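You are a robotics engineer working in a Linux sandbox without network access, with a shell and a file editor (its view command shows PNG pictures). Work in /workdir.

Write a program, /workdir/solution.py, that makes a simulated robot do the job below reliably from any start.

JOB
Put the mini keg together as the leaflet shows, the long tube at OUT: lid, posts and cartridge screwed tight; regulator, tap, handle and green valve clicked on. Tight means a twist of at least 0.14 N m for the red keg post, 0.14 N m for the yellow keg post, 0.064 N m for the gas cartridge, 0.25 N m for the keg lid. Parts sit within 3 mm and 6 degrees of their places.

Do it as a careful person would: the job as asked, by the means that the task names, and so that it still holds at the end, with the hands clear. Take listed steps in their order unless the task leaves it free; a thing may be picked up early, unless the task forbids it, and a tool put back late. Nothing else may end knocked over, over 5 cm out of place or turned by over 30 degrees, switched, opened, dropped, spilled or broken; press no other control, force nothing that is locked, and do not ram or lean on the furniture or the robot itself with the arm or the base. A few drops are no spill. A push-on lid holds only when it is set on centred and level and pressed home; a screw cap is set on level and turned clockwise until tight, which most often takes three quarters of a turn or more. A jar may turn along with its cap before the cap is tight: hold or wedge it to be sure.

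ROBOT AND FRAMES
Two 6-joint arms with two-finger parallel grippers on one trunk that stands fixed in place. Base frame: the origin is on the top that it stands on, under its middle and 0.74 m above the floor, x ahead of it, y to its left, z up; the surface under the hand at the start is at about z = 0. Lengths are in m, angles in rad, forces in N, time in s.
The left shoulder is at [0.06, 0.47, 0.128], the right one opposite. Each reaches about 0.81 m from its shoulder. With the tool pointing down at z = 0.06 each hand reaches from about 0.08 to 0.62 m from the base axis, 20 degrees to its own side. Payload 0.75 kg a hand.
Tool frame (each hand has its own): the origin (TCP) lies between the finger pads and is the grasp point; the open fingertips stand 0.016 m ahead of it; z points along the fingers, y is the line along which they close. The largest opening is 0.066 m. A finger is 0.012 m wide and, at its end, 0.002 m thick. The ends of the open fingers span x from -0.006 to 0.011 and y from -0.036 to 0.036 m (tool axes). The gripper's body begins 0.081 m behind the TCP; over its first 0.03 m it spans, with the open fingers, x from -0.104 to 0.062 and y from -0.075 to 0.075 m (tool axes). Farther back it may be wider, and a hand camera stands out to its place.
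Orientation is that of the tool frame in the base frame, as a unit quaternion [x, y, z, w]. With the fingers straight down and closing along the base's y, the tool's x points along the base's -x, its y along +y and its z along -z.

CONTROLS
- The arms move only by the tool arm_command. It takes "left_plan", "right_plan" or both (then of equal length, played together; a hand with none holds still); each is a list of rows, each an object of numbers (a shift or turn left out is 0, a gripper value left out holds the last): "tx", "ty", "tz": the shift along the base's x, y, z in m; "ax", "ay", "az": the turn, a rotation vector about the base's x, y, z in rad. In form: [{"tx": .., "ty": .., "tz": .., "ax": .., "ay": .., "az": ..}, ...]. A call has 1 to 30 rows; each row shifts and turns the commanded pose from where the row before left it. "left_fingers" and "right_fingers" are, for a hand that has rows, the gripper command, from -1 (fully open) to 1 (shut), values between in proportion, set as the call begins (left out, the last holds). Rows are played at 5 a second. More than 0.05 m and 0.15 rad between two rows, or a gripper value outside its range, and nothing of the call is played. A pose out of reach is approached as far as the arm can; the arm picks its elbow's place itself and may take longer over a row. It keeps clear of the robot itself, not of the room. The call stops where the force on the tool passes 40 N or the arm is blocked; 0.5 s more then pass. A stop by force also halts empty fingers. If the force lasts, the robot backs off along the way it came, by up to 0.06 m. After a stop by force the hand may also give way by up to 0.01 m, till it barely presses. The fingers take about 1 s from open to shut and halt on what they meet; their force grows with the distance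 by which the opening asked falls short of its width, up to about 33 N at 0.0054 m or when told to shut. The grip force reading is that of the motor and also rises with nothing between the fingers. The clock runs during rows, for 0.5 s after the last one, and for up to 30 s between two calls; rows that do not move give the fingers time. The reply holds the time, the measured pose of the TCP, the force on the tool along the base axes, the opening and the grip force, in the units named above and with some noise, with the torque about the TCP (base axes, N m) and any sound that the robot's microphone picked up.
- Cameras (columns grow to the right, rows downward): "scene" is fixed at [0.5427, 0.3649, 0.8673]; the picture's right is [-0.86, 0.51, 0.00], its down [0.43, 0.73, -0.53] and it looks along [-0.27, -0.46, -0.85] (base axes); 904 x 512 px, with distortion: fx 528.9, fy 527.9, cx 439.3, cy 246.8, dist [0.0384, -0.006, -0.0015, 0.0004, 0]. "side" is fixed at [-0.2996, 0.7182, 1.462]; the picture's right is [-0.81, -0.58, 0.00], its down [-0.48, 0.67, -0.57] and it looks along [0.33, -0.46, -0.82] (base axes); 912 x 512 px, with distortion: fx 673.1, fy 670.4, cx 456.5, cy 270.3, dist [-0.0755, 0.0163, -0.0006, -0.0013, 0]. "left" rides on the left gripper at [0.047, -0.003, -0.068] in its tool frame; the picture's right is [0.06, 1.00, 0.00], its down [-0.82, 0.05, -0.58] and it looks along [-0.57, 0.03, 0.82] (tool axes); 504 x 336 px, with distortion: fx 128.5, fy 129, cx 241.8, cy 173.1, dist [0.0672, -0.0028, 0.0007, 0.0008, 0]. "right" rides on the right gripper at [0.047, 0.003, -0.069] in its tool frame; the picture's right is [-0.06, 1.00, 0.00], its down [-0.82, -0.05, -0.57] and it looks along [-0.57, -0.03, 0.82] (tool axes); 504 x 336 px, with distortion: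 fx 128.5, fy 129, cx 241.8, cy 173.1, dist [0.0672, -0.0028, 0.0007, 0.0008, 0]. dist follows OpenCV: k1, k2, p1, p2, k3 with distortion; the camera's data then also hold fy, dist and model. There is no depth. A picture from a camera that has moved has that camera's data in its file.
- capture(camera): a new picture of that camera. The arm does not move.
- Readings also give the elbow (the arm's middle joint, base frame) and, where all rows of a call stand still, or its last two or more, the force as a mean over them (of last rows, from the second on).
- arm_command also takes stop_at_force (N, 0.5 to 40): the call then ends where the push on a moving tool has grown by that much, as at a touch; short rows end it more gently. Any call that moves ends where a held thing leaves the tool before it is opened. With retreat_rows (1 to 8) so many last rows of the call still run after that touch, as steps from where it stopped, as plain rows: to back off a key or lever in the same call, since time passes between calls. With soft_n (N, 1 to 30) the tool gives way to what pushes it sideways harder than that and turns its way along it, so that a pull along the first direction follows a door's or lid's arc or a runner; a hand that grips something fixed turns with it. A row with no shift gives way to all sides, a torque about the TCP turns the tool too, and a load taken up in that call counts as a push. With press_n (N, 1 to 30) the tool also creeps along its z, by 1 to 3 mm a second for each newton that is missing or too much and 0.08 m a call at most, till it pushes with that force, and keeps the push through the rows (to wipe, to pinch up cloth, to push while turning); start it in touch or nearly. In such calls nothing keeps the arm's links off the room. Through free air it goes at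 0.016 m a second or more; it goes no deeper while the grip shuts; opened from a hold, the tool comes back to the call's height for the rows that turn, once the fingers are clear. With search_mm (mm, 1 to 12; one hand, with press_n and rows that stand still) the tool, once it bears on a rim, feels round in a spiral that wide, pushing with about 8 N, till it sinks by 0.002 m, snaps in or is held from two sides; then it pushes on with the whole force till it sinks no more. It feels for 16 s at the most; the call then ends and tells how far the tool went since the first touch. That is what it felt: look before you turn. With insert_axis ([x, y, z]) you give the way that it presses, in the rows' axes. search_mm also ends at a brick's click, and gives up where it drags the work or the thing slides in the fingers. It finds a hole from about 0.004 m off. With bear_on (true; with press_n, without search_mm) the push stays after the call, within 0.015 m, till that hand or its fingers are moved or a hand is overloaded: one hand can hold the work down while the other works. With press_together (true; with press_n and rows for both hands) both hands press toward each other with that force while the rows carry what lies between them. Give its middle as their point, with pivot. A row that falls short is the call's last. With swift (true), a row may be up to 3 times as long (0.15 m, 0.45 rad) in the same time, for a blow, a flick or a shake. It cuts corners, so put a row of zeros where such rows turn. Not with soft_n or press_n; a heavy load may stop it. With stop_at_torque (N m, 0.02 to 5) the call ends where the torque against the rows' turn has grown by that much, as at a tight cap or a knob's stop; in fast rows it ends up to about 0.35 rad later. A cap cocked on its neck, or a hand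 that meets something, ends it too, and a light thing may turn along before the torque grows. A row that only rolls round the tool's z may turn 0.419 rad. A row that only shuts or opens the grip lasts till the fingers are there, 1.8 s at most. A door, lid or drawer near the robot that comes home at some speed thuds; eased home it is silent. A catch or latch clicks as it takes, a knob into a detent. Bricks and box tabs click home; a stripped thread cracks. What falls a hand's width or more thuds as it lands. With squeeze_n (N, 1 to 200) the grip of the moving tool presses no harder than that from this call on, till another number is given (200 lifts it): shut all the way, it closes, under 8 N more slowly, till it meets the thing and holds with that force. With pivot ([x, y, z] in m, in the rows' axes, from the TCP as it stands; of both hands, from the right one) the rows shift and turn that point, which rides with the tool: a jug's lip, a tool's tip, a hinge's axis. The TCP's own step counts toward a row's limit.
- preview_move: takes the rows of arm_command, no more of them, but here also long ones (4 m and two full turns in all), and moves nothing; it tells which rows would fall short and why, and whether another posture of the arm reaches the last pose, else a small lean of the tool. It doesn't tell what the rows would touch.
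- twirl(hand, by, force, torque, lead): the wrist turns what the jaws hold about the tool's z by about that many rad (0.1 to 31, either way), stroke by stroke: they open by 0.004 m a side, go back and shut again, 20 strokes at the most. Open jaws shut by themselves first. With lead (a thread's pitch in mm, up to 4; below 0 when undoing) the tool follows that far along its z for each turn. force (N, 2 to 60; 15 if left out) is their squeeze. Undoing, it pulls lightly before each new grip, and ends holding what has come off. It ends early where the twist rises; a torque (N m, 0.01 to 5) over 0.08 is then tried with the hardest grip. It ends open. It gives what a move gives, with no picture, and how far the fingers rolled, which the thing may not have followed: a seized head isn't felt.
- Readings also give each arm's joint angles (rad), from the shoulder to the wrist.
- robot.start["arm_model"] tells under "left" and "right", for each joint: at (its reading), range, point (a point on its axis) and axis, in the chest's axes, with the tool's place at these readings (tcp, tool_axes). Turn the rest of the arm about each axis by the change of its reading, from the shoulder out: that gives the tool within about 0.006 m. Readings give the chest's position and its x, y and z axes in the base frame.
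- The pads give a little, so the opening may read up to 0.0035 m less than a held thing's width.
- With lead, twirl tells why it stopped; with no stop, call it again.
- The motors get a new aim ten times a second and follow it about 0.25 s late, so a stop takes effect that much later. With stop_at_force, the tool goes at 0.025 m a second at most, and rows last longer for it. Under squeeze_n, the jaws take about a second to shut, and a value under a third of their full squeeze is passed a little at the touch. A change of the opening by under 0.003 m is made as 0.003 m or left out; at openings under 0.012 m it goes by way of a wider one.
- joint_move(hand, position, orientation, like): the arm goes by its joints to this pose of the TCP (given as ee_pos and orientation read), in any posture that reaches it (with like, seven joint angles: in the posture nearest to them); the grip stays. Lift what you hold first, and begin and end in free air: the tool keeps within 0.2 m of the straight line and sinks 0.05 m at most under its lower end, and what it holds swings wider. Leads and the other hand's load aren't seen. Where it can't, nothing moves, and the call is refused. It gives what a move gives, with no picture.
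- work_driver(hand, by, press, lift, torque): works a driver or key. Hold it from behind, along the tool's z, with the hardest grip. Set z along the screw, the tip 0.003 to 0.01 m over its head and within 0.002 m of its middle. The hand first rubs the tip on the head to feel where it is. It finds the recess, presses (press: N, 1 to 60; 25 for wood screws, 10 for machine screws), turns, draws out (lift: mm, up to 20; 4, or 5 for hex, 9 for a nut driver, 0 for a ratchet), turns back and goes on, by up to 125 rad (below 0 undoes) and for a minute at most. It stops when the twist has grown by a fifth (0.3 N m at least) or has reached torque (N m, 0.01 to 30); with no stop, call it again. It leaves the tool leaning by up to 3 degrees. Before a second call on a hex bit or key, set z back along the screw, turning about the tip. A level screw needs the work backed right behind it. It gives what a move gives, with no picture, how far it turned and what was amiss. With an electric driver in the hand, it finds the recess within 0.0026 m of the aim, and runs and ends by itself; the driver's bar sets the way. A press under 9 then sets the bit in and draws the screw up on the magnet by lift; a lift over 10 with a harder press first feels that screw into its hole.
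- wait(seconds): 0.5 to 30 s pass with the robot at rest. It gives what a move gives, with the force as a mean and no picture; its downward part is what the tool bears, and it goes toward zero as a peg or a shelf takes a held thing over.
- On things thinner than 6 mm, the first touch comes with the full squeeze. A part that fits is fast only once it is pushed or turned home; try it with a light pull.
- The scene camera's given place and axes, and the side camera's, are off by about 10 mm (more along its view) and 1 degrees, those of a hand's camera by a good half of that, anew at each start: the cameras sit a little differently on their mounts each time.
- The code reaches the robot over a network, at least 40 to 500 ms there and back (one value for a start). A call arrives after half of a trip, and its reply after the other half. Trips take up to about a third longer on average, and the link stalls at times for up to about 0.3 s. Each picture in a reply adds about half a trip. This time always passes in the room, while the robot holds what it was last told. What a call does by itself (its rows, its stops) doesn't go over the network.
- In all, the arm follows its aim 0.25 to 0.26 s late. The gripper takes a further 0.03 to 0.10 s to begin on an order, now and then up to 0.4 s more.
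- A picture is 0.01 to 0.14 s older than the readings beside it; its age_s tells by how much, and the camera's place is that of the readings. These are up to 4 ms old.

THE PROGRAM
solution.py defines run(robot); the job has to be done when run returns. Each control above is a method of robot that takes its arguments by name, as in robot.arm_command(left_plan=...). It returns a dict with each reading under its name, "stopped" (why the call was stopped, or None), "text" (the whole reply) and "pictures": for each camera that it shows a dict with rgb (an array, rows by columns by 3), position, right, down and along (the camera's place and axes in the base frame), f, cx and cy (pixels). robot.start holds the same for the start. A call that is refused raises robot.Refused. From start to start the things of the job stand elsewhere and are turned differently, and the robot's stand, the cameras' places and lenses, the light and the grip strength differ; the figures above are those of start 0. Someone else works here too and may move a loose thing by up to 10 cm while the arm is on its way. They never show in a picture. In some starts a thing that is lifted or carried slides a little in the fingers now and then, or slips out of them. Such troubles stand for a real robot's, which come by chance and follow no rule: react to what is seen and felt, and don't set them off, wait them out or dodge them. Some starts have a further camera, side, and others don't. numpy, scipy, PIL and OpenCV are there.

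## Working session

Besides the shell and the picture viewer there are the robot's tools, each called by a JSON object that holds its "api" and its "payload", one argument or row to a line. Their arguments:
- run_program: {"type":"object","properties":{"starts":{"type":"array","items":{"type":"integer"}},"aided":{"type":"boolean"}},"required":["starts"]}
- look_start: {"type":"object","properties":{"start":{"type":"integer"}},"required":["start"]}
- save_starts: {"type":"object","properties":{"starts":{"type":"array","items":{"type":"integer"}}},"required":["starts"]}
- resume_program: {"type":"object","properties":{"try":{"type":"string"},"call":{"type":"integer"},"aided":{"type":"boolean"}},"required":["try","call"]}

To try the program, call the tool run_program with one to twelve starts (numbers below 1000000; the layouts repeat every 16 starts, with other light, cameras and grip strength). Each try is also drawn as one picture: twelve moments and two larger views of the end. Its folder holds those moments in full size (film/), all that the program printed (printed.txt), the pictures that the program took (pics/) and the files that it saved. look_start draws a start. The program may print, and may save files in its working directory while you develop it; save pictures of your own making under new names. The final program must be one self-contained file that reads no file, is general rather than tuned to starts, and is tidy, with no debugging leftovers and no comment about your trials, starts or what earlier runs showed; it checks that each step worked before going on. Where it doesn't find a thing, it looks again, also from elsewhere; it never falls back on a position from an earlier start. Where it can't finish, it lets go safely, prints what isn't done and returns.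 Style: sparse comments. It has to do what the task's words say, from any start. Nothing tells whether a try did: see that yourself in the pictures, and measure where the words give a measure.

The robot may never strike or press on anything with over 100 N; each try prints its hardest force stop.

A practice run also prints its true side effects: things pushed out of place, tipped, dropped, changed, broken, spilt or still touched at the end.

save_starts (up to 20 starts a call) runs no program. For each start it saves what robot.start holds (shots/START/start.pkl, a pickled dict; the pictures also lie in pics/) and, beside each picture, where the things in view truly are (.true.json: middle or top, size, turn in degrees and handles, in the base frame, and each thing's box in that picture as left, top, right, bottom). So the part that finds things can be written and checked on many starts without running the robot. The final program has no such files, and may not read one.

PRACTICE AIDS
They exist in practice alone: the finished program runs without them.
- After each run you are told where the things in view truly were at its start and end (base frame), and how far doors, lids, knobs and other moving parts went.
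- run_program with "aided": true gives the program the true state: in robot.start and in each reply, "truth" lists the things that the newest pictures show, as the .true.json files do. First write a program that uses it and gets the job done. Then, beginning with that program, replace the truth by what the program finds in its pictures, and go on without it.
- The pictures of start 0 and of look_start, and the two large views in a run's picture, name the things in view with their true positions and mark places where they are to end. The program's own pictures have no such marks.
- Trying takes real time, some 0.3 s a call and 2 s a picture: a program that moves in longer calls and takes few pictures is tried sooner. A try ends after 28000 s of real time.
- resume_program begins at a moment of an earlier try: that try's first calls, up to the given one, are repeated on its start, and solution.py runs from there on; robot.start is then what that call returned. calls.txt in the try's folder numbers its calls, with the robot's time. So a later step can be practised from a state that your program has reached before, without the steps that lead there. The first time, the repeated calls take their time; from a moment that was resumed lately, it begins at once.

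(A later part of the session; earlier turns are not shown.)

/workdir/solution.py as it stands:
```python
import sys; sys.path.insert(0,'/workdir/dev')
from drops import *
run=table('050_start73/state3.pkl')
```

```bash
cd /workdir && wc -l src/*.py && cat dev/build.py && ls dev tmp | head -150
```

```text
   125 src/00_geometry.py
   308 src/10_vision.py
   125 src/20_hand.py
   169 src/30_kinds.py
   376 src/40_arm.py
   109 src/50_find.py
   245 src/55_parts.py
   130 src/60_survey.py
   156 src/65_scene.py
   201 src/70_plan.py
   143 src/80_handle.py
   366 src/85_steps.py
    23 src/90_run.py
  2476 total
"""src/*.py -> one file without the dev hooks"""
import ast, glob, re, sys
out=[]
def hook(n):
    if isinstance(n,ast.Expr) and isinstance(n.value,ast.Call) and getattr(n.value.func,'id','') in('note','shown'): return True
    if isinstance(n,ast.FunctionDef) and n.name in('note','shown'): return True
    return isinstance(n,(ast.For,ast.If)) and not n.orelse and all(hook(b) for b in n.body)
for f in sorted(glob.glob('/workdir/src/*.py')):
    s=open(f).read(); L=s.split('\n'); drop=set()
    for n in ast.walk(ast.parse(s)):
        if hook(n): drop|=set(range(n.lineno-1,n.end_lineno))
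    keep=[]
    for i,l in enumerate(L):
        if '  # dev: ' in l: keep.append(l[:len(l)-len(l.lstrip())]+l.split('  # dev: ')[1])
        elif i not in drop and not l.endswith('  # dev'): keep.append(l)
    out.append('\n'.join(keep).strip('\n'))
s=re.sub(r'\n{4,}','\n\n\n','\n\n\n'.join(out))+'\n'
ast.parse(s)
open(sys.argv[1] if len(sys.argv)>1 else '/workdir/solution.py','w').write(s)
L=s.split('\n'); print(len(L),'lines; over 120:',[i+1 for i,l in enumerate(L) if len(l)>120])
dev:
__pycache__
at.py
base.py
brief.py
build.py
calls.py
cases.py
drops.py
ed.py
entry.py
exp1.py
final.py
joints.py
kin.py
lathe.py
lib.py
log.sh
raw.py
shape.py
sheet.py
smoke.py
vis.py
wrap.py

tmp:
a.png
a.py
b.png
b.py
built.py
built_049.py
c.py
c1.pkl
c1.py
c2.py
c3.py
c4.py
c5.py
c6.py
c7.py
cases
close.pkl
d.py
d0.py
d1.py
d2.py
d3.py
d4.py
d5.py
d6.py
e.py
e1.py
e2.py
e3.py
e4.py
e5.py
e6.py
f.py
f1.py
f2.py
f3.py
f4.py
fing.py
g1.py
g2.py
h0.py
h1.py
h2.pkl
h2.py
h3.py
h4.py
held
j.py
j2.py
j3.py
j4.py
j5.py
k1.py
k2.py
keg.pkl
keg2.pkl
kp.py
kp2.py
l.png
l.py
l1.py
log.txt
m.py
m0.png
m1.png
m2.png
m3.png
mk_scene.py
my
o1
o2
p1.py
p2.py
p3.py
p4.py
ports.pkl
q.py
q1.py
s0.py
s1.py
s1.txt
s2.py
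s2.txt
s3.py
s4.py
s5.py
sc_039_start49.pkl
sc_039_start50.pkl
sc_039_start51.pkl
sc_039_start52.pkl
sc_039_start53.pkl
sc_039_start55.pkl
sc_041_start56.pkl
sc_041_start57.pkl
sc_041_start58.pkl
sc_041_start59.pkl
scene16.pkl
scene18.pkl
scene19.pkl
scene21.pkl
scene22.pkl
scene24.pkl
scene25.pkl
scene26.pkl
scene28.pkl
scene29.pkl
scene30.pkl
scene31.pkl
sets.pkl
shape_cart.png
shape_coup.png
shape_gask.png
shape_hand.png
shape_keg .png
shape_popp.png
shape_post.png
shape_regu.png
shape_reli.png
shape_shor.png
slips.py
smoke
src_036
src_044
src_047
```

```bash
cd /workdir && cat src/00_geometry.py src/10_vision.py src/20_hand.py
```

```text
"""Puts the mini keg together with two arms, guided by their hand cameras."""
import collections
import functools
import itertools

import cv2
import numpy as np
from scipy.spatial import ConvexHull

MM = 1e-3
DEG = np.pi / 180
UP = np.array([0., 0., 1.])
X, Y, Z = range(3)


class Trouble(Exception):
    """A step didn't work out."""


class BadGrip(Trouble):
    """The held part has to be put down and taken anew."""


MISHAPS = Trouble, ValueError, IndexError


# ---------------------------------------------------------------- geometry

def norm(v):
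    return np.linalg.norm(v, axis=-1)


def unit(v):
    return np.asarray(v, float) / (norm(v)[..., None] + 1e-12)


def wrap(angle):
    return (angle + np.pi) % (2 * np.pi) - np.pi


def turn(axis, angle):
    R = np.zeros(np.shape(angle) + (3, 3))
    i, j = (axis + 1) % 3, (axis + 2) % 3
    R[..., axis, axis] = 1
    R[..., i, i] = R[..., j, j] = np.cos(angle)
    R[..., j, i] = np.sin(angle)
    R[..., i, j] = -np.sin(angle)
    return R


def rotation(vector):
    return cv2.Rodrigues(np.array(vector, float))[0]


def rotvec(R):
    sine = np.array([R[2, 1] - R[1, 2], R[0, 2] - R[2, 0], R[1, 0] - R[0, 1]]) / 2
    cosine = (np.trace(R) - 1) / 2
    if cosine < -0.9:
        return cv2.Rodrigues(np.array(R))[0].ravel()
    return unit(sine) * np.arctan2(norm(sine), cosine)


def angle_between(a, b):
    return np.arctan2(norm(np.cross(a, b)), np.sum(np.multiply(a, b), -1))


def frame(R=np.eye(3), p=(0., 0., 0.)):
    T = np.zeros(np.broadcast_shapes(np.shape(R)[:-2], np.shape(p)[:-1]) + (4, 4))
    T[..., :3, :3], T[..., :3, 3], T[..., 3, 3] = R, p, 1
    return T


def shift(x=0., y=0., z=0.):
    return frame(p=np.stack(np.broadcast_arrays(x, y, z), -1))


def spin(angle):
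    return frame(turn(Z, angle))


def inverse(T):
    R = np.swapaxes(T[..., :3, :3], -1, -2)
    return frame(R, -(R @ T[..., :3, 3:])[..., 0])


def carry(T, points):
    """Points (n x 3, or a single one) taken through one frame or a stack of frames."""
    if np.ndim(points) == 1:
        return T[..., :3, :3] @ np.asarray(points, float) + T[..., :3, 3]
    offset = T[:3, 3] if T.ndim == 2 else T[..., None, :3, 3]
    return points @ np.swapaxes(T[..., :3, :3], -1, -2) + offset


def nudged(T, step, about):
    """T shifted by step[:3] and turned by step[3:] about a point, all in the outer axes."""
    R = rotation(step[3:])
    return frame(R, about + step[:3] - R @ about) @ T


def difference(A, B, about):
    """The step for which nudged(A, step, about) is B."""
    D = B @ inverse(A)
    return np.r_[carry(D, about) - about, rotvec(D[:3, :3])]


def ring(radius, count, z=0.):
    a = np.arange(count) * 2 * np.pi / count
    return np.stack([radius * np.cos(a), radius * np.sin(a), np.full(count, z)], 1)


def grid(*axes):
    return np.stack(np.meshgrid(*axes, indexing='ij'), -1).reshape(-1, len(axes))


def span(reach, step):
    return np.arange(-round(reach / step), round(reach / step) + 1) * step


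def ramp(value, zero, one):
    return np.clip((value - zero) / (one - zero), 0, 1)


def bend(a, b):
    """The least rotation that takes direction a to direction b."""
    return rotation(unit(np.cross(a, b)) * angle_between(a, b))
# ---------------------------------------------------------------- pictures and edge models

class Picture:
    def __init__(self, data):
        self.rgb = data['rgb']
        self.size = np.array(self.rgb.shape[1::-1])
        self.focal = np.array([data['f'], data.get('fy', data['f'])])
        self.centre = np.array([data['cx'], data['cy']])
        self.dist = data.get('dist', np.zeros(5))
        u, _, v = np.linalg.svd(np.array([data['right'], data['down'], data['along']]).T)
        self.pose = frame(u @ v, data['position'])
        self.free = np.ones(self.rgb.shape[:2], np.uint8)
        self.hands, self.loads = [], []

    @property
    def eye(self):
        return self.pose[:3, 3]

    def pixels(self, Q):
        z = np.maximum(Q[..., 2], 1e-4)
        x, y = np.clip(Q[..., 0] / z, -2.6, 2.6), np.clip(Q[..., 1] / z, -2.6, 2.6)
        k1, k2, p1, p2, k3 = self.dist
        r = x * x + y * y
        u = x * k + 2 * p1 * x * y + p2 * (r + 2 * x * x)
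        v = y * k + 2 * p2 * x * y + p1 * (r + 2 * y * y)
        return np.stack([u, v], -1) * self.focal + self.centre

    def project(self, P):
        return self.pixels((P - self.eye) @ self.pose[:3, :3])

    def rays(self, uv):
        Q = np.ones(np.shape(uv)[:-1] + (3,))
        Q[..., :2] = (uv - self.centre) / self.focal
        for _ in range(20):
            Q[..., :2] += 0.7 * (uv - self.pixels(Q)) / self.focal
        return unit(Q @ self.pose[:3, :3].T)

    def on_level(self, uv, z):
        d = self.rays(uv)
        return self.eye + d * ((z - self.eye[2]) / np.minimum(d[..., 2], -1e-3))[..., None]

    def shows(self, uv):
        inside = ((uv > 3) & (uv < self.size - 4)).all(-1)
        return inside & (sample(self.free, uv, cv2.INTER_NEAREST) > 0)

    @functools.lru_cache(8)
    def gradient(self):
        """Slopes of brightness and colour, along u and along v."""
        r, g, b = cv2.split(cv2.GaussianBlur(self.rgb.astype(np.float32), (0, 0), 0.6))
        F = cv2.merge([(r + g + b) / 120, (r - b) / 40, (2 * g - r - b) / 60])
        return cv2.Scharr(F, -1, 1, 0) / 32, cv2.Scharr(F, -1, 0, 1) / 32

    @functools.lru_cache(24)
    def tint(self):
        """Per pixel: log brightness, redness and yellowness, each against the table's wood."""
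        r, g, b = cv2.split(np.log(cv2.GaussianBlur(self.rgb.astype(np.float32), (0, 0), 0.5) + 12))
        image = cv2.merge([(r + g + b) / 3, r - g, g - b])
        uv = self.project(grid(np.arange(0.05, 0.6, 0.01), np.arange(-0.6, 0.33, 0.01), [0]))
        wood = sample(image, uv[self.shows(uv)])
        wood = wood[wood[:, 1] + wood[:, 2] > 0.3]
        return image - np.float32(np.median(wood, 0) if len(wood) > 50 else [4.9, 0.28, 0.4])

    @functools.lru_cache(8)
    def roughness(self):
        """Per pixel, from 0 to 1: how much fine grey pattern lies about it."""
        light, red, yellow = cv2.split(self.tint())
        detail = cv2.GaussianBlur(np.abs(light - cv2.GaussianBlur(light, (0, 0), 1.5)), (0, 0), 1.2)
        return np.float32(ramp(detail, 0.012, 0.05) * ramp(red + yellow, 0.2, -0.1))

    def slope(self, uv, normal, sign=0):
        """Strength of an edge across normal; with sign, only of one that brightens that way."""
        du, dv = (sample(g, uv) for g in self.gradient())
        across = du * normal[..., :1] + dv * normal[..., 1:]
        along = du * normal[..., 1:] - dv * normal[..., :1]
        strength = np.maximum(norm(across) - 0.7 * norm(along), 0)
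        return strength * (sign * across[..., 0] >= 0)


def sample(image, uv, mode=cv2.INTER_LINEAR):
    flat = np.asarray(uv, np.float32).reshape(-1, 2)
    count = len(flat)
    flat = np.resize(flat, (count // 512 + 1, 512, 2))
    out = cv2.remap(image, flat, None, mode, borderMode=cv2.BORDER_REPLICATE)
    return out.reshape((-1,) + image.shape[2:])[:count].reshape(np.shape(uv)[:-1] + image.shape[2:])


class Lathe:
    """A body of revolution. Its profile (r, z in mm) runs up the outside and down any bore.

    The rims listed in soft only show against the background."""

    def __init__(self, profile, colour=None, place=np.eye(4), soft=()):
        self.v = np.array(profile, float) * MM
        self.place, self.colour, self.soft = place, colour, soft
        self.d = np.diff(self.v, axis=0)
        self.n = unit(self.d[:, ::-1] * [1, -1])
        self.middle = carry(place, [0, 0, self.v[:, 1].mean()])

    def outline(self, eye, step):
        """Points, with their tangents, on the rims and contours that face the eye."""
        c = carry(inverse(self.place), eye)
        rho, phi = np.hypot(c[0], c[1]), np.arctan2(c[1], c[0])
        limit = (self.n * self.v[:-1]).sum(1) - self.n[:, 1] * c[2]
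        points, tangents = [np.zeros((0, 3))], [np.zeros((0, 3))]
        for i in np.flatnonzero(self.v[:, 0]):
            way = ring(1, int(np.clip(2 * np.pi * self.v[i, 0] / step, 8, 120)))
            a, b = max(i - 1, 0), min(i, len(self.n) - 1)
            fa, fb = (self.n[k, 0] * (way @ c) > limit[k] for k in (a, b))
            convex = self.n[a, 0] * self.n[b, 1] >= self.n[a, 1] * self.n[b, 0]
            way = way[(fa ^ fb) & convex if i in self.soft else fa | fb if convex else fa & fb]
            points.append(way * self.v[i, 0] + UP * self.v[i, 1])
            tangents.append(way[:, [1, 0, 2]] * [-1, 1, 0])
        for i in range(len(self.n)):
            count = int(norm(self.d[i]) / step + 0.3)
            if not count or abs(limit[i]) >= self.n[i, 0] * rho:
                continue
            rz = self.v[i] + self.d[i] * (np.arange(count)[:, None] + 0.5) / count
            for a in phi + np.array([1, -1]) * np.arccos(limit[i] / (self.n[i, 0] * rho)):
                plane = np.array([[np.cos(a), np.sin(a), 0], UP])
                points.append(rz @ plane)
                tangents.append(np.tile(unit(self.d[i]) @ plane, (count, 1)))
        return carry(self.place, np.vstack(points)), np.vstack(tangents) @ self.place[:3, :3].T

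    def surface(self, step):
        """Evenly spread points of the outer faces, with their normals."""
        points, normals = [], []
        for v, d, n in zip(self.v, self.d, self.n):
            count = int(norm(d) / step) + 1 if n[0] > -0.1 else 0
            for r, z in v + d * (np.arange(count)[:, None] + 0.5) / max(count, 1):
                way = ring(1, int(2 * np.pi * r * norm(d) / count / step ** 2) + 2)
                points.append(way * r + UP * z)
                normals.append(way * n[0] + UP * n[1])
        return carry(self.place, np.vstack(points)), np.vstack(normals) @ self.place[:3, :3].T

    def corners(self, count=12):
        return carry(self.place, np.vstack([ring(r, count, z) for r, z in self.v if r > 0]))

    def hit(self, eye, rays):
        """How far each ray gets before it meets the body."""
        c, d = carry(inverse(self.place), eye), rays @ self.place[:3, :3]
        (r0, z0), (dr, dz) = self.v[:-1].T, self.d.T
        flat = np.abs(dz) < 1e-7
        k = np.where(flat, 0, dr / np.where(flat, 1, dz))
        dd, cd, cc = (d[:, :2] ** 2).sum(1)[:, None], (d[:, :2] @ c[:2])[:, None], c[:2] @ c[:2]
        e, g = r0 + k * (c[2] - z0), k * d[:, 2:]
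        with np.errstate(all='ignore'):
            t = (z0 - c[2]) / d[:, 2:]
            u = (np.sqrt(cc + 2 * t * cd + t * t * dd) - r0) / dr
            best = np.where(flat & (t > 0) & (u >= 0) & (u <= 1), t, np.inf)
            A, B = dd - g * g, cd - e * g
            root = np.sqrt(B * B - A * (cc - e * e))
            for t in ((-B - root) / A, (-B + root) / A):
                u = (c[2] + t * d[:, 2:] - z0) / dz
                best = np.where(~flat & (t > 0) & (u >= 0) & (u <= 1) & (t < best), t, best)
        return best.min(1)


class Lines:
    """Straight edges between corners (mm); they hide nothing."""

    def __init__(self, corners, closed=True):
        self.v = np.array(list(corners) + list(corners[:1] if closed else []), float) * MM
        self.middle = self.v.mean(0)

    def outline(self, eye, step):
        points, tangents = [], []
        for a, b in zip(self.v, self.v[1:]):
            count = int(np.clip(norm(b - a) / step, 2, 40))
            points.append(a + (b - a) * np.arange(1, count + 1)[:, None] / (count + 1))
            tangents.append(np.tile(unit(b - a), (count, 1)))
        return np.vstack(points), np.vstack(tangents)

    def hit(self, eye, rays):
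        return np.full(len(rays), np.inf)


class Hull:
    """The convex body round some points, grown by a margin."""

    def __init__(self, points, margin=0.):
        planes = np.unique(ConvexHull(points).equations.round(6), axis=0)
        self.normals, self.offsets = planes[:, :3], margin - planes[:, 3]

    def hit(self, eye, rays):
        slope = rays @ self.normals.T
        with np.errstate(all='ignore'):
            t = (self.offsets - self.normals @ eye) / slope
        near, far = np.where(slope < 0, t, -np.inf).max(1), np.where(slope >= 0, t, np.inf).min(1)
        return np.where((near < far) & (near > 0), near, np.inf)


class Block(Hull):
    """A box that stands on z = 0 (sizes in mm); the edges of its top are what shows."""

    def __init__(self, x, y, z):
        super().__init__(grid([-x / 2, x / 2], [-y / 2, y / 2], [0, z]) * MM)
        top = rectangle(0, 0, z, x / 2, y / 2)
        self.middle, self.outline = top.middle, top.outline


def rectangle(x, y, z, half_x, half_y):
    return Lines([(x + a * half_x, y + b * half_y, z) for a, b in ((-1, -1), (1, -1), (1, 1), (-1, 1))])


def hidden(eye, points, blockers):
    """Which points lie behind one of the (bodies, pose) pairs."""
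    out = np.zeros(len(points), bool)
    for bodies, T in blockers:
        back = inverse(T)
        origin = carry(back, eye)
        way = carry(back, points) - origin
        for body in bodies:
            out |= body.hit(origin, unit(way)) < norm(way) - 0.6 * MM
    return out


def edge_points(picture, bodies, T, blockers=(), spacing=2.5):
    """The edges of bodies at pose T that the picture can show: points and tangents."""
    eye = carry(inverse(T), picture.eye)
    found = [b.outline(eye, spacing * max(norm(eye - b.middle), 0.03) / picture.focal[0])
             for b in bodies]
    P = carry(T, np.vstack([p for p, _ in found]))
    t = np.vstack([t for _, t in found]) @ T[:3, :3].T
    keep = picture.shows(picture.project(P))
    P, t = P[keep], t[keep]
    keep = ~hidden(picture.eye, P, [(bodies, T), *blockers, *picture.hands])
    return P[keep], t[keep]


def edge_normals(picture, P, t):
    uv = picture.project(P)
    way = unit(picture.project(P + 1e-4 * t) - uv)
    return uv, way[..., ::-1] * [-1, 1]


def nearest_edges(picture, uv, normal, reach, sign=0):
    """For each point, the offset in pixels to the likeliest edge along its normal, and its strength."""
    s = span(reach + 0.5, 0.5)
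    g = picture.slope(uv[:, None] + s[:, None] * normal[:, None], normal[:, None], sign)
    left, mid, right = g[:, :-2], g[:, 1:-1], g[:, 2:]
    peaks = np.where((mid >= left) & (mid > right), mid, 0)
    k = (np.sqrt(peaks) * np.exp(-(s[1:-1] / reach) ** 2)).argmax(1)
    at = np.arange(len(k)), k
    bend = np.minimum(left[at] - 2 * mid[at] + right[at], -1e-9)
    return s[k + 1] + 0.5 * np.clip(0.5 * (left[at] - right[at]) / bend, -0.5, 0.5), peaks[at]


class Match:
    """Model edges set against those of one picture, as a linear problem in the model's pose."""

    def __init__(self, picture, P, t, about, reach, sign=0):
        self.uv, normal = edge_normals(picture, P, t)
        self.offset, strength = nearest_edges(picture, self.uv, normal, reach, sign)
        self.trust = np.clip(strength / 0.2, 0, 1) ** 2
        self.reach = reach
        pull = np.stack([((picture.project(P + 1e-5 * e) - self.uv) * normal).sum(1) / 1e-5
                         for e in np.eye(3)], 1)
        self.J = np.hstack([pull, np.cross(P - about, pull)])

    def equations(self, step, slack):
        """Normal equations; slack is how far the camera may be off its place (m, rad)."""
        miss = self.offset - self.J @ step
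        weight = self.trust / (1 + (miss / (0.3 * self.reach)) ** 2)
        H, b = self.J.T @ (self.J * weight[:, None]), self.J.T @ (weight * self.offset)
        ease = np.linalg.inv(np.eye(6) + H * np.repeat(slack, 3) ** 2)
        return ease @ H, ease @ b

    def support(self, step):
        return self.trust * np.exp(-((self.offset - self.J @ step) / 0.8) ** 2)


class Fit:
    """A pose fitted to edges in one or more pictures.

    edges(picture, T) gives the model's edge points; doubt (6 deviations along axes) is how far
    the pose may stray from T while it turns about the model's point pivot."""

    def __init__(self, pictures, edges, T, pivot, doubt, reaches=(4, 3, 2, 1.5), axes=np.eye(3),
                 slack=(0, 0), sign=0, start=None):
        basis = np.kron(np.eye(2), axes)
        prior = basis @ np.diag(1 / np.square(doubt)) @ basis.T
        self.pose = T if start is None else start
        for reach in reaches:
            about = carry(self.pose, pivot)
            matches = [Match(p, *edges(p, self.pose), about, reach, sign) for p in pictures]
            home, step = difference(self.pose, T, about), np.zeros(6)
            for _ in range(5):
                self.H, b = (sum(e) for e in zip(*(m.equations(step, slack) for m in matches)))
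                step = np.linalg.solve(self.H + prior, b + prior @ home)
            self.pose = nudged(self.pose, step, about)
        self.about = carry(self.pose, pivot)
        self.alone = nudged(self.pose, np.linalg.solve(self.H + prior / 100, b - self.H @ step),
                            self.about)
        self.spread = np.sqrt(np.diag(np.linalg.inv(self.H + prior)))
        support = np.concatenate([m.support(step) for m in matches])
        self.count = len(support)
        self.score = support.sum() / (self.count + 5)


def likeliest(pictures, edges, T, moves, count=3, sign=0):
    """Of the poses moves @ T, those that bring the most edges onto edges in the pictures."""
    score = np.zeros(len(moves))
    for picture in pictures:
        P, t = edges(picture, T)
        uv, normal = edge_normals(picture, carry(moves, P), t @ np.swapaxes(moves[:, :3, :3], 1, 2))
        score += (np.minimum(picture.slope(uv, normal, sign), 0.3) * picture.shows(uv)).sum(1)
    return moves[np.argsort(-score)[:count]] @ T
# ---------------------------------------------------------------- the robot's shape

UPPER_ARM, FOREARM, HAND = np.array([0.05955, 0., 0.3]), 0.3, 0.1997
TOOL = np.array([[0., 0., 1.], [0., 1., 0.], [-1., 0., 0.]])
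JOINT_LOW = np.array([-1.2, -1.3, 0.42, -2.9, 0.28, -2.93])
JOINT_HIGH = np.array([1.2, 1.1, 2.75, 2.9, 2.05, 2.93])
WIDE = 0.066
TIP = np.array([3., 0., 16.]) * MM

# One finger in tool axes (mm), y counted from its own tip: edges in sight, then cross-sections
# (z, least and most x, least and most y).
FINGER_EDGES = [((-1.28, 0.21, 16.), (7.23, 0.22, 16.), 5),
                ((8.24, 1.46, 16.34), (18.85, 25., -37.54), 14),
                ((-26.39, 6.92, -52.23), (-1.53, 0.2, 16.01), 16),
                ((18.35, 7.22, -52.42), (10.09, 6.05, -43.53), 4),
                ((-19.58, 8.04, -72.), (-19.17, 7.86, -60.), 4)]
FINGER_CUTS = np.array([(16, -3, 9.3, 0.2, 2), (10, -4, 9.3, 0.8, 4.6), (-37.5, -21, 19, 5.4, 25), (-43, -23, 24.5, 6, 27),
                        (-52, -27, 24.5, 7, 28), (-58, -24, 22, 7.5, 28), (-81, -20, 18.5, 8, 28)])
# Balls (x, y, z, radius in mm) that cover the rail, the motor and both camera housings.
BODY_BALLS = np.array(
    [(0, y, -95, 18) for y in range(-60, 61, 20)] + [(0, 0, z, 36) for z in (-125, -160, -195)]
    + [(50, 0, -76, 15), (46, 0, -94, 13), (28, 0, -104, 14), (-45, 0, -135, 20)]
    + [(x, y, z, 18) for x, z in ((-74, -102), (-92, -104), (-92, -128)) for y in (-10, 10)]) * MM


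def finger_corners(heights):
    z = np.array(heights, float)
    x0, x1, y0, y1 = (np.interp(-z, -FINGER_CUTS[:, 0], c) for c in FINGER_CUTS.T[1:])
    return np.vstack([np.stack([x, y, z], 1) for x in (x0, (x0 + x1) / 2, x1) for y in (y0, y1)]) * MM


def both_fingers(points, opening):
    one = points + [0, opening / 2, 0]
    return np.vstack([one, one * [1, -1, 1]])


def hand_balls(opening):
    points = both_fingers(finger_corners((16, 10, 2, -8, -20, -37, -52, -70)), opening)
    return np.vstack([np.c_[points, np.zeros(len(points))], BODY_BALLS])


def hand_hulls(opening):
    """What the hand hides from another camera."""
    fingers = [half for heights in ((16, 10, -37.5), (-37.5, -43, -52, -81))
               for half in np.split(both_fingers(finger_corners(heights), opening), 2)]
    boxes = [((-16, 16), (-76, 76), (-110, -80)), ((-36, 62), (-30, 30), (-200, -81)), ((36, 64), (-15, 15), (-90, -62))]
    return [Hull(points, 1 * MM) for points in fingers + [grid(*box) * MM for box in boxes]]


def finger_edges(opening):
    P = np.vstack([np.linspace(a, b, n + 2)[1:-1] for a, b, n in FINGER_EDGES]) * MM
    t = np.vstack([np.tile(unit(np.subtract(b, a)), (n, 1)) for a, b, n in FINGER_EDGES])
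    return both_fingers(P, opening), np.vstack([t, t * [-1, 1, -1]])


def mask_fingers(picture, tool, opening):
    picture.free[:] = 1
    for heights in (np.linspace(16, -52, 18), np.linspace(-37, -72, 12)):
        for points in np.split(both_fingers(finger_corners(heights), opening), 2):
            uv = picture.project(carry(tool, points)).round().astype(np.int32)
            cv2.fillConvexPoly(picture.free, cv2.convexHull(uv), 0)
    picture.free = cv2.erode(picture.free, np.ones((5, 5), np.uint8))


def find_mount(picture, mount, opening):
    """Where the camera truly sits on the hand, from where it sees the fingers."""
    P, t = finger_edges(opening)

    def edges(picture, T):
        keep = picture.shows(picture.project(carry(T, P)))
        return carry(T, P[keep]), t[keep] @ T[:3, :3].T

    picture.pose = mount
    steps = grid(span(12, 2), span(12, 2), span(20, 2)) * MM @ mount[:3, :3].T
    fits = [Fit([picture], edges, T, TIP, np.repeat([5 * MM, 0.015], 3), (6, 4, 3, 2, 1.5), sign=-1)
            for T in likeliest([picture], edges, np.eye(4), frame(p=steps), sign=-1)]
    best = max(fits, key=lambda fit: fit.score)
    return inverse(best.pose) @ mount, best.score


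def chain(q):
    """Tool frame, elbow and wrist, seen from the shoulder."""
    upper = turn(Z, q[..., 0]) @ turn(Y, q[..., 1])
    fore = upper @ turn(Y, q[..., 2] - np.pi / 2)
    hand = fore @ turn(X, q[..., 3]) @ turn(Y, q[..., 4]) @ turn(X, q[..., 5])
    elbow = upper @ UPPER_ARM
    wrist = elbow + fore[..., 0] * FOREARM
    return frame(hand @ TOOL, wrist + hand[..., 0] * HAND), elbow, wrist


def unchain(T):
    """Joint angles for tool frames seen from the shoulder; nan where out of reach."""
    w = T[..., :3, 3] - T[..., :3, 2] * HAND
    upper, bend, d = norm(UPPER_ARM), np.arctan2(UPPER_ARM[0], UPPER_ARM[2]), norm(w)
    with np.errstate(invalid='ignore'):
        lift = np.arccos((upper ** 2 + d * d - FOREARM ** 2) / (2 * upper * d))
        fold = np.arccos((upper ** 2 + FOREARM ** 2 - d * d) / (2 * upper * FOREARM))
    waist = np.arctan2(w[..., 1], w[..., 0])
    shoulder = np.arctan2(norm(w[..., :2]), w[..., 2]) - lift - bend
    elbow = np.pi - fold + bend
    fore = turn(Z, waist) @ turn(Y, shoulder + elbow - np.pi / 2)
    M = np.swapaxes(fore, -1, -2) @ T[..., :3, :3] @ TOOL.T
    return np.stack([waist, shoulder, elbow, np.arctan2(M[..., 1, 0], -M[..., 2, 0]),
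                     np.arccos(np.clip(M[..., 0, 0], -1, 1)),
                     np.arctan2(M[..., 0, 1], M[..., 0, 2])], -1)


def jacobian(q, point=np.zeros(3)):
    """How a point of the tool shifts, and how the tool turns, with each joint."""
    T, *moved = chain(q + np.vstack([np.zeros(6), 1e-5 * np.eye(6)]))[0]
    return np.array([difference(T, M, carry(T, point)) for M in moved]).T / 1e-5


def weight_moments(q):
    """The arm's own weight as a moment on the shoulder and on the elbow (N m)."""
    T, elbow, wrist = chain(q)
    out = turn(Z, q[..., 0])[..., 0]
    e, w, z = ((v * out).sum(-1) for v in (elbow, wrist, T[..., :3, 2]))
    on_elbow = 14.4 * (w - e) + 0.67 * z
    return np.stack([on_elbow + 25.2 * e, on_elbow], -1)


def tool_frame(point, heading, tilt=0.):
    """The tool at a point with its camera's side facing heading; tilt leans the hand that way."""
    return frame(turn(Z, heading) @ turn(Y, tilt) @ np.diag([1., -1., -1.]), point)
```

```bash
cd /workdir && cat src/30_kinds.py src/50_find.py
```

```text
# ---------------------------------------------------------------- the things of the job

class Solid:
    """A box, or a cylinder along its z, that the arms keep clear of."""

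    def __init__(self, place, half, round=False, bore=-1.):
        self.place, self.half, self.round, self.bore = place, np.array(half), round, bore

    def distance(self, points, T=np.eye(4)):
        P = np.abs(carry(inverse(T @ self.place), points))
        a, b, c = (P[..., k] - self.half[k] for k in range(3))
        if self.round:
            radius = np.hypot(P[..., 0], P[..., 1])
            a, b = radius - self.half[0], self.bore - radius
        outside = np.sqrt(sum(np.maximum(d, 0) ** 2 for d in (a, b, c)))
        return outside + np.minimum(np.maximum(np.maximum(a, b), c), 0)


def drum(radius, z0, z1, place=np.eye(4)):
    half = np.array([radius, radius, (z1 - z0) / 2]) * MM
    return Solid(place @ shift(z=(z0 + z1) / 2 * MM), half, round=True)


def box(low, high, place=np.eye(4)):
    low, high = np.array(low) * MM, np.array(high) * MM
    return Solid(place @ frame(p=(low + high) / 2), (high - low) / 2)


def rod(start, end, radius, colour, soft=()):
    length = norm(np.subtract(end, start))
    return Lathe([(0, 0), (radius, 0), (radius, length), (0, length)], colour,
                 frame(bend(UP, np.subtract(end, start)), np.array(start) * MM), soft)


def filling(body):
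    """Cylinders that fill the outside of a turned body."""
    return [drum(max(a[0], b[0]), a[1], b[1], body.place)
            for a, b in zip(body.v / MM, body.v[1:] / MM) if b[1] > a[1]]


class Kind:
    """The shape of a thing: bodies give its edges, solids its bulk."""

    def __init__(self, name, bodies, solids, middle=(0, 0, 0), rests=(np.eye(4),)):
        self.name, self.bodies, self.solids, self.rests = name, bodies, solids, rests
        self.middle, self.holes, self.holds = np.array(middle) * MM, np.zeros((0, 3)), ()


# A place to hold a part, in mm: aside shifts the hand along its y, deeper along its z.
Grip = collections.namedtuple('Grip', 'height width aside deeper cost', defaults=(0, 0, 0))


class Part(Kind):
    """A part, upright on z = 0 as it is to sit; lies: (tilt, roll in degrees, likelihood) of its rests."""

    def __init__(self, name, bodies, lies, grips, squeeze=200.):
        self.grips, self.squeeze, self.odds = grips, squeeze, [odds for _, _, odds in lies]
        self.skin = np.vstack([body.corners() for body in bodies])
        self.height, self.foot = self.skin[:, 2].max(), norm(self.skin[self.skin[:, 2] < MM]).max()
        turns = [turn(Y, tilt * DEG) @ turn(Z, roll * DEG) for tilt, roll, _ in lies]
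        axis_middle = UP * self.height / 2
        rests = [frame(R, -(R @ axis_middle) * [1, 1, 0] - UP * (self.skin @ R[2]).min()) for R in turns]
        super().__init__(name, bodies, sum(map(filling, bodies), []), axis_middle / MM, rests)
        step = np.sqrt(self.height * np.ptp(self.skin[:, 0])) / 4.5
        self.coats = [(body.colour, *body.surface(step / (1 + (body.colour == 'steel'))))
                      for body in bodies]
        self.round = all(np.array_equal(body.place, np.eye(4)) for body in bodies)
        self.stands = self.height < 4 * self.foot


class Thing:
    taken_from = None

    def __init__(self, kind, pose):
        self.kind, self.pose = kind, pose

    @property
    def middle(self):
        return carry(self.pose, self.kind.middle)

    def distance(self, points):
        return np.min([s.distance(points, self.pose) for s in self.kind.solids], axis=0)


def obstacle(name, *solids):
    return Thing(Kind(name, [], solids), np.eye(4))


def tube(name, length, shaft_grip):
    """A tube swings when it is held by its flange, unless the fingers reach well down its shaft."""
    profile = [(0, 0), (3.8, 0), (3.8, length - 2), (7, length - 2), (7, length), (3, length), (3, length - 1)]
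    bodies = [Lathe(profile[:3], 'mirror', soft=(2,)), Lathe(profile[2:], 'steel', soft=(0, 4))]
    grips = [Grip(shaft_grip, 7.6), Grip(length - 1, 12, deeper=11, cost=length / 60), Grip(length - 1, 14, cost=4)]
    return Part(name, bodies, [(0, 0, 1), (90 - 183 / length, 0, 0.8)], grips)


def post(name, colour):
    profile = [(0, 13), (8.2, 13), (8.2, 0), (12.9, 0), (12.9, 14.2), (8.7, 14.2), (8.7, 32.8), (3, 32.8),
               (3, 20)]
    return Part(name, [Lathe(profile, colour, soft=(1, 8))], [(90, 0, 1), (0, 0, 1), (180, 0, 0.8)],
                [Grip(9, 25.8), Grip(25, 17.4)])


def coupler(colour):
    return Lathe([(0, 17), (9.4, 17), (9.4, 0), (15, 0), (15, 17.5), (12.5, 17.5), (12.5, 31), (0, 31)],
                 colour, soft=(1,))


def block(name, x, y, z, holes, floor, holds):
    rims = [Lines(ring(r, 8, z) + [along, 0, 0]) for along, r in holes]
    kind = Kind(name, [Block(x, y, z), *rims], [box((-x / 2, -y / 2, 0), (x / 2, y / 2, z))], (0, 0, z))
    kind.holes, kind.holds = np.array([(along, 0, floor) for along, _ in holes]) * MM, holds
    return kind


DECK, PORT_X, PORT_TOP, NECK_TOP, LID_TOP = 114., 58., 124., 126., 132.
LABEL = np.array([47.5, -34., DECK])
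PORT = [(7, DECK), (7, PORT_TOP), (4.7, PORT_TOP), (4.7, 90)]
KEG = Kind('keg', [
    Lathe([(0, 0), (87.6, 0), (87.6, 12), (86, 12), (86, 109.6), (82.2, DECK), (18.2, DECK),
           (18.2, NECK_TOP), (16.2, NECK_TOP), (16.2, 60)], soft=(2, 3, 9)),
    *(Lathe(PORT, place=shift(side * PORT_X * MM), soft=(3,)) for side in (-1, 1)),
    *(rectangle(*LABEL * [side, 1, 1], 12.2, 7) for side in (-1, 1))],
    [drum(88, 0, 14), drum(86, 0, DECK), drum(18, 0, NECK_TOP),
     *(drum(7, 0, PORT_TOP, shift(side * PORT_X * MM)) for side in (-1, 1))], (0, 0, DECK))
KEG_BULK = Lathe([(0, 0), (90, 0), (90, DECK), (0, DECK)])

LEAN = frame(turn(Y, 30 * DEG))
LEAFLET = Kind('leaflet', [Lines(carry(LEAN, np.array(
    [(0, -210, 310), (0, -210, 0), (0, 210, 0), (0, 210, 310)])), closed=False)],
    [box((0, -212, 0), (120, 212, 315), LEAN)])

# Another job's battery, leads, jar and leaflet, from between the plugs of its blue lead.
OTHER_KIT = Kind('other kit', [], [
    box((-260, -110, 0), (-194, 8, 39)), box((-240, -132, 0), (-214, 30, 9)), box((-183, -170, 0), (29, 30, 9)),
    box((-260, 45, 0), (300, 300, 140)), box((10, 25, 0), (300, 300, 300))])

GASKET = Part('gasket', [Lathe([(20.2, 0), (27, 0), (27, 6), (20.2, 6), (20.2, 0)], 'orange', soft=(4,))],
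              [(0, 0, 1)], [Grip(4.5, 7.6, 23.2), Grip(4.5, 7.6, -23.2)], 15.)
GASKET.solids[0].bore = 20.2 * MM
LID = Part('lid', [Lathe([(19.5, 0), (26.8, 0), (26.8, 14)], 'mirror', soft=(2,)),
                   Lathe([(26.8, 14), (5, 14), (5, 8)], 'steel', soft=(2,))],
           [(0, 0, 1)], [Grip(9, 53.6)])
VALVE = Part('green valve', [Lathe([(0, 0), (4.6, 0), (4.6, 6), (8.7, 6), (8.7, 20.8), (7.5, 22), (0, 22)],
                                   'green', soft=(4, 5))],
             [(90, 0, 1), (0, 0, 0.8), (180, 0, 0.8)], [Grip(16, 17.4)])
TUBES = SHORT_TUBE, LONG_TUBE = tube('short tube', 36, 25), tube('long tube', 106, 84)
POPPET = Part('poppet', [Lathe([(0, 0), (2.5, 0), (2.5, 7.2), (5, 7.2), (5, 19)], 'mirror', soft=(2, 4)),
                         Lathe([(5, 19), (5, 21.8), (2.6, 23.2), (2.6, 26), (0, 26)], 'steel', soft=(0, 2))],
              [(0, 0, 1), (90, 0, 0.8)], [Grip(17, 10)])
RED_POST, YELLOW_POST = post('red post', 'red'), post('yellow post', 'yellow')
REGULATOR = Part('regulator', [
    coupler('steel'), Lathe([(9.6, 31), (9.6, 40), (4.8, 40), (4.8, 32), (0, 32)], 'steel', soft=(3,)),
    rod((0, -12, 34), (0, -22, 34), 13.2, 'black')], [(98.5, -7, 1), (98.5, 187, 1), (0, 0, 0.9)],
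    [Grip(11, 30), Grip(26, 25), Grip(27, 34.5, -4.75), Grip(27, 34.5, 4.75)])
TAP = Part('tap', [
    coupler('black'), rod((0, 0, 31), (0, 0, 41), 2.8, 'steel', (1,)),
    rod((0, -12, 24), (0, -35.5, 24), 2.7, 'steel', (1, 2)), rod((0, -35.5, 24), (0, -47, 11.5), 2.7, 'steel', (1,))],
    [(98, 14, 1), (98, 166, 1), (0, 0, 0.9)], [Grip(11, 30), Grip(26, 25)])
HANDLE = Part('handle', [Lathe([(0, 9), (4, 9), (4, 0), (9.6, 0), (9.6, 10), (12, 44), (9, 50), (0, 50)],
                               'brown', soft=(1,))], [(87, 0, 1), (0, 0, 0.9)], [Grip(40, 23.6)])
CARTRIDGE = Part('cartridge', [Lathe([(0, 0), (4, 0), (4, 8), (8.9, 18.3), (8.9, 56), (4.8, 64), (0, 64)],
                                     'gold', soft=(2, 3, 4))], [(90, 0, 1)], [Grip(36, 17.8), Grip(50, 17.8)])
BLOCKS = [block('tube block', 150, 60, 22, [(-54, 4.5), (-18, 4.5), (18, 3.2), (54, 3.2)], 4, TUBES),
          block('cartridge block', 50, 50, 30, [(0, 9.5)], 4, (CARTRIDGE,)),
          block('valve block', 44, 44, 16, [(0, 5)], 10, (VALVE,))]
TUBE_BLOCK, CARTRIDGE_BLOCK, VALVE_BLOCK = BLOCKS
PARTS = [GASKET, LID, VALVE, SHORT_TUBE, LONG_TUBE, POPPET, POPPET, RED_POST, YELLOW_POST, REGULATOR, TAP,
         HANDLE, CARTRIDGE]
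# ---------------------------------------------------------------- finding things

WORK_LOW, WORK_HIGH = np.array([0.04, -0.58]), np.array([0.63, 0.335])
GAZE = unit(np.array([-0.27, 0., 1.]))


def peaks(score, count, apart):
    """Indices of the highest places of a map that lie apart by so many cells."""
    score, found = score.copy(), []
    for _ in range(count):
        i, j = np.unravel_index(score.argmax(), score.shape)
        found.append((i, j))
        score[max(i - apart, 0):i + apart + 1, max(j - apart, 0):j + apart + 1] = -np.inf
    return found


def disc_mean(image, inner, outer):
    r = norm(grid(span(outer, 1), span(outer, 1))).reshape(2 * round(outer) + 1, -1)
    kernel = ((r >= inner) & (r <= outer)).astype(np.float32)
    return cv2.filter2D(image.astype(np.float32), -1, kernel / kernel.sum())


def edges_of(kind, blockers=()):
    return lambda picture, T: edge_points(picture, kind.bodies, T, blockers)


def rim_of_keg(picture, T, spacing):
    return edge_points(picture, KEG.bodies[:1], T, spacing=spacing)


def fit_keg(picture, T, reaches):
    return Fit([picture], edges_of(KEG), T, KEG.middle, np.repeat([0.01, 0.06], 3), reaches)


def spot_keg(picture):
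    """The keg in a picture whose camera may be some degrees off: by its deck, neck and labels."""
    xs, ys = np.arange(0.05, 0.65, 0.003), np.arange(-0.5, 0.35, 0.003)
    cells = np.c_[grid(xs, ys), np.full(len(xs) * len(ys), DECK * MM)].reshape(len(xs), -1, 3)
    uv = picture.project(cells)
    light, red, yellow = np.moveaxis(sample(picture.tint(), uv), -1, 0)
    grey = ramp(red + yellow, -0.2, -0.4) * ramp(light, -0.8, -0.3) * picture.shows(uv)
    hole = np.clip(disc_mean(light, 9, 14) - disc_mean(light, 0, 3.5), 0, 1.2)
    score = disc_mean(grey, 9, 24) - disc_mean(grey, 32, 38) + hole * picture.shows(uv) * 0.6
    yaws, scales = grid(np.arange(72) * 5 * DEG, np.arange(0.85, 1.2, 0.05)).T
    marks = np.vstack([(ring(4, 5) + LABEL * [side, 1, 0]) for side in (-1, 1)]
                      + [ring(1.5, 5) + [side * PORT_X, 0, 0] for side in (-1, 1)]) * MM
    fits = []
    for cell in peaks(score, 3, 12):
        spots = cells[cell] + carry(spin(yaws), marks) * scales[:, None, None]
        seen = sample(picture.tint(), picture.project(spots)).reshape(-1, 4, 5, 3).mean(2)
        match = (np.minimum(seen[:, 0, 1], 0.3) * 3 + np.minimum(seen[:, 1, 2] - seen[:, 1, 1], 0.3)
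                 - seen[:, 2:, 0].mean(1) * 0.5)
        k = match.argmax()
        for scale, yaw in grid(scales[k] * np.array([0.94, 1, 1.06]), yaws[k] + np.array([-3, 3]) * DEG):
            deck = picture.eye + (cells[cell] - picture.eye) / scale
            fits.append(fit_keg(picture, frame(turn(Z, yaw), deck - KEG.middle), (8, 6, 4, 3, 2)))
    best = max(fits, key=lambda fit: fit.score)
    return max([fit_keg(picture, best.pose, (reach, 3, 2, 1.5)) for reach in (3, 6, 9)],
               key=lambda fit: fit.score)


def calibrate(arms, sights, keg):
    """Fits the arms' errors and the keg's place to (picture, fit) pairs of the keg."""
    doubt = np.r_[0.012, 0.02, 0.02, 0.05, 0.04, 0.07, 0.002, 0.002, [1.5 * MM] * 3,
                  [0.25 * MM] * 3, [0.003] * 3]
    doubt = np.r_[0.1, 0.1, 1., np.tile(doubt, len(arms))]
    seen = np.array([inverse(picture.pose) @ fit.alone for picture, fit in sights])
    angles = np.array([picture.q for picture, _ in sights])
    owner = np.array([arms.index(picture.arm) for picture, _ in sights])
    slack = np.diag(np.repeat([0.3 * MM, 0.003], 3) ** 2)
    roots = np.array([np.linalg.cholesky(np.linalg.inv(np.linalg.inv(fit.H + np.eye(6)) + slack)).T
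                      for _, fit in sights])
    start = keg.pose

    def placed(x):
        return shift(x[0], x[1]) @ start @ spin(x[2])

    def misses(x):
        T, out = placed(x), np.zeros((len(sights), 6))
        for k, arm in enumerate(arms):
            errors, own = x[3 + 17 * k:20 + 17 * k], np.flatnonzero(owner == k)
            for i, S in zip(own, arm.tool(angles[own], errors) @ arm.mount(errors) @ seen[own]):
                out[i] = roots[i] @ difference(T, S, carry(T, KEG.middle))
        return out

    x = np.concatenate([np.zeros(3)] + [arm.errors for arm in arms])
    for _ in range(8):
        miss = misses(x)
        weight = np.repeat(1 / np.sqrt(1 + (miss ** 2).sum(1) / 25), 6)
        J = np.stack([(misses(x + 1e-4 * d) - miss).ravel() / 1e-4 for d in np.diag(doubt)], 1)
        x = x - doubt * np.linalg.solve(J.T @ (J * weight[:, None]) + np.eye(len(x)),
                                        J.T @ (weight * miss.ravel()) + x / doubt)
    for k, arm in enumerate(arms):
        arm.errors = x[3 + 17 * k:20 + 17 * k]
    keg.pose = placed(x)
    return norm(misses(x))


def viewpoints(arm, point, distances, tilts, room=0.03, headings=18):
    """Joint angles and camera places from which the hand's camera looks at a point."""
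    heading, tilt, distance = grid(np.arange(headings) * 2 * np.pi / headings, np.array(tilts) * DEG, distances).T
    T = tool_frame(np.zeros(3), heading, tilt)
    eyes = point - T[:, :3, :3] @ GAZE * distance[:, None]
    T[:, :3, 3] = eyes - T[:, :3, :3] @ arm.mount()[:3, 3]
    q = arm.solve(T)
    keep = arm.reaches(q, 0.05)
    q, eyes = q[keep], eyes[keep]
    keep = arm.room(q, ignore=[arm.world.other(arm)]) > room if len(q) else []
    return q[keep], eyes[keep]
```

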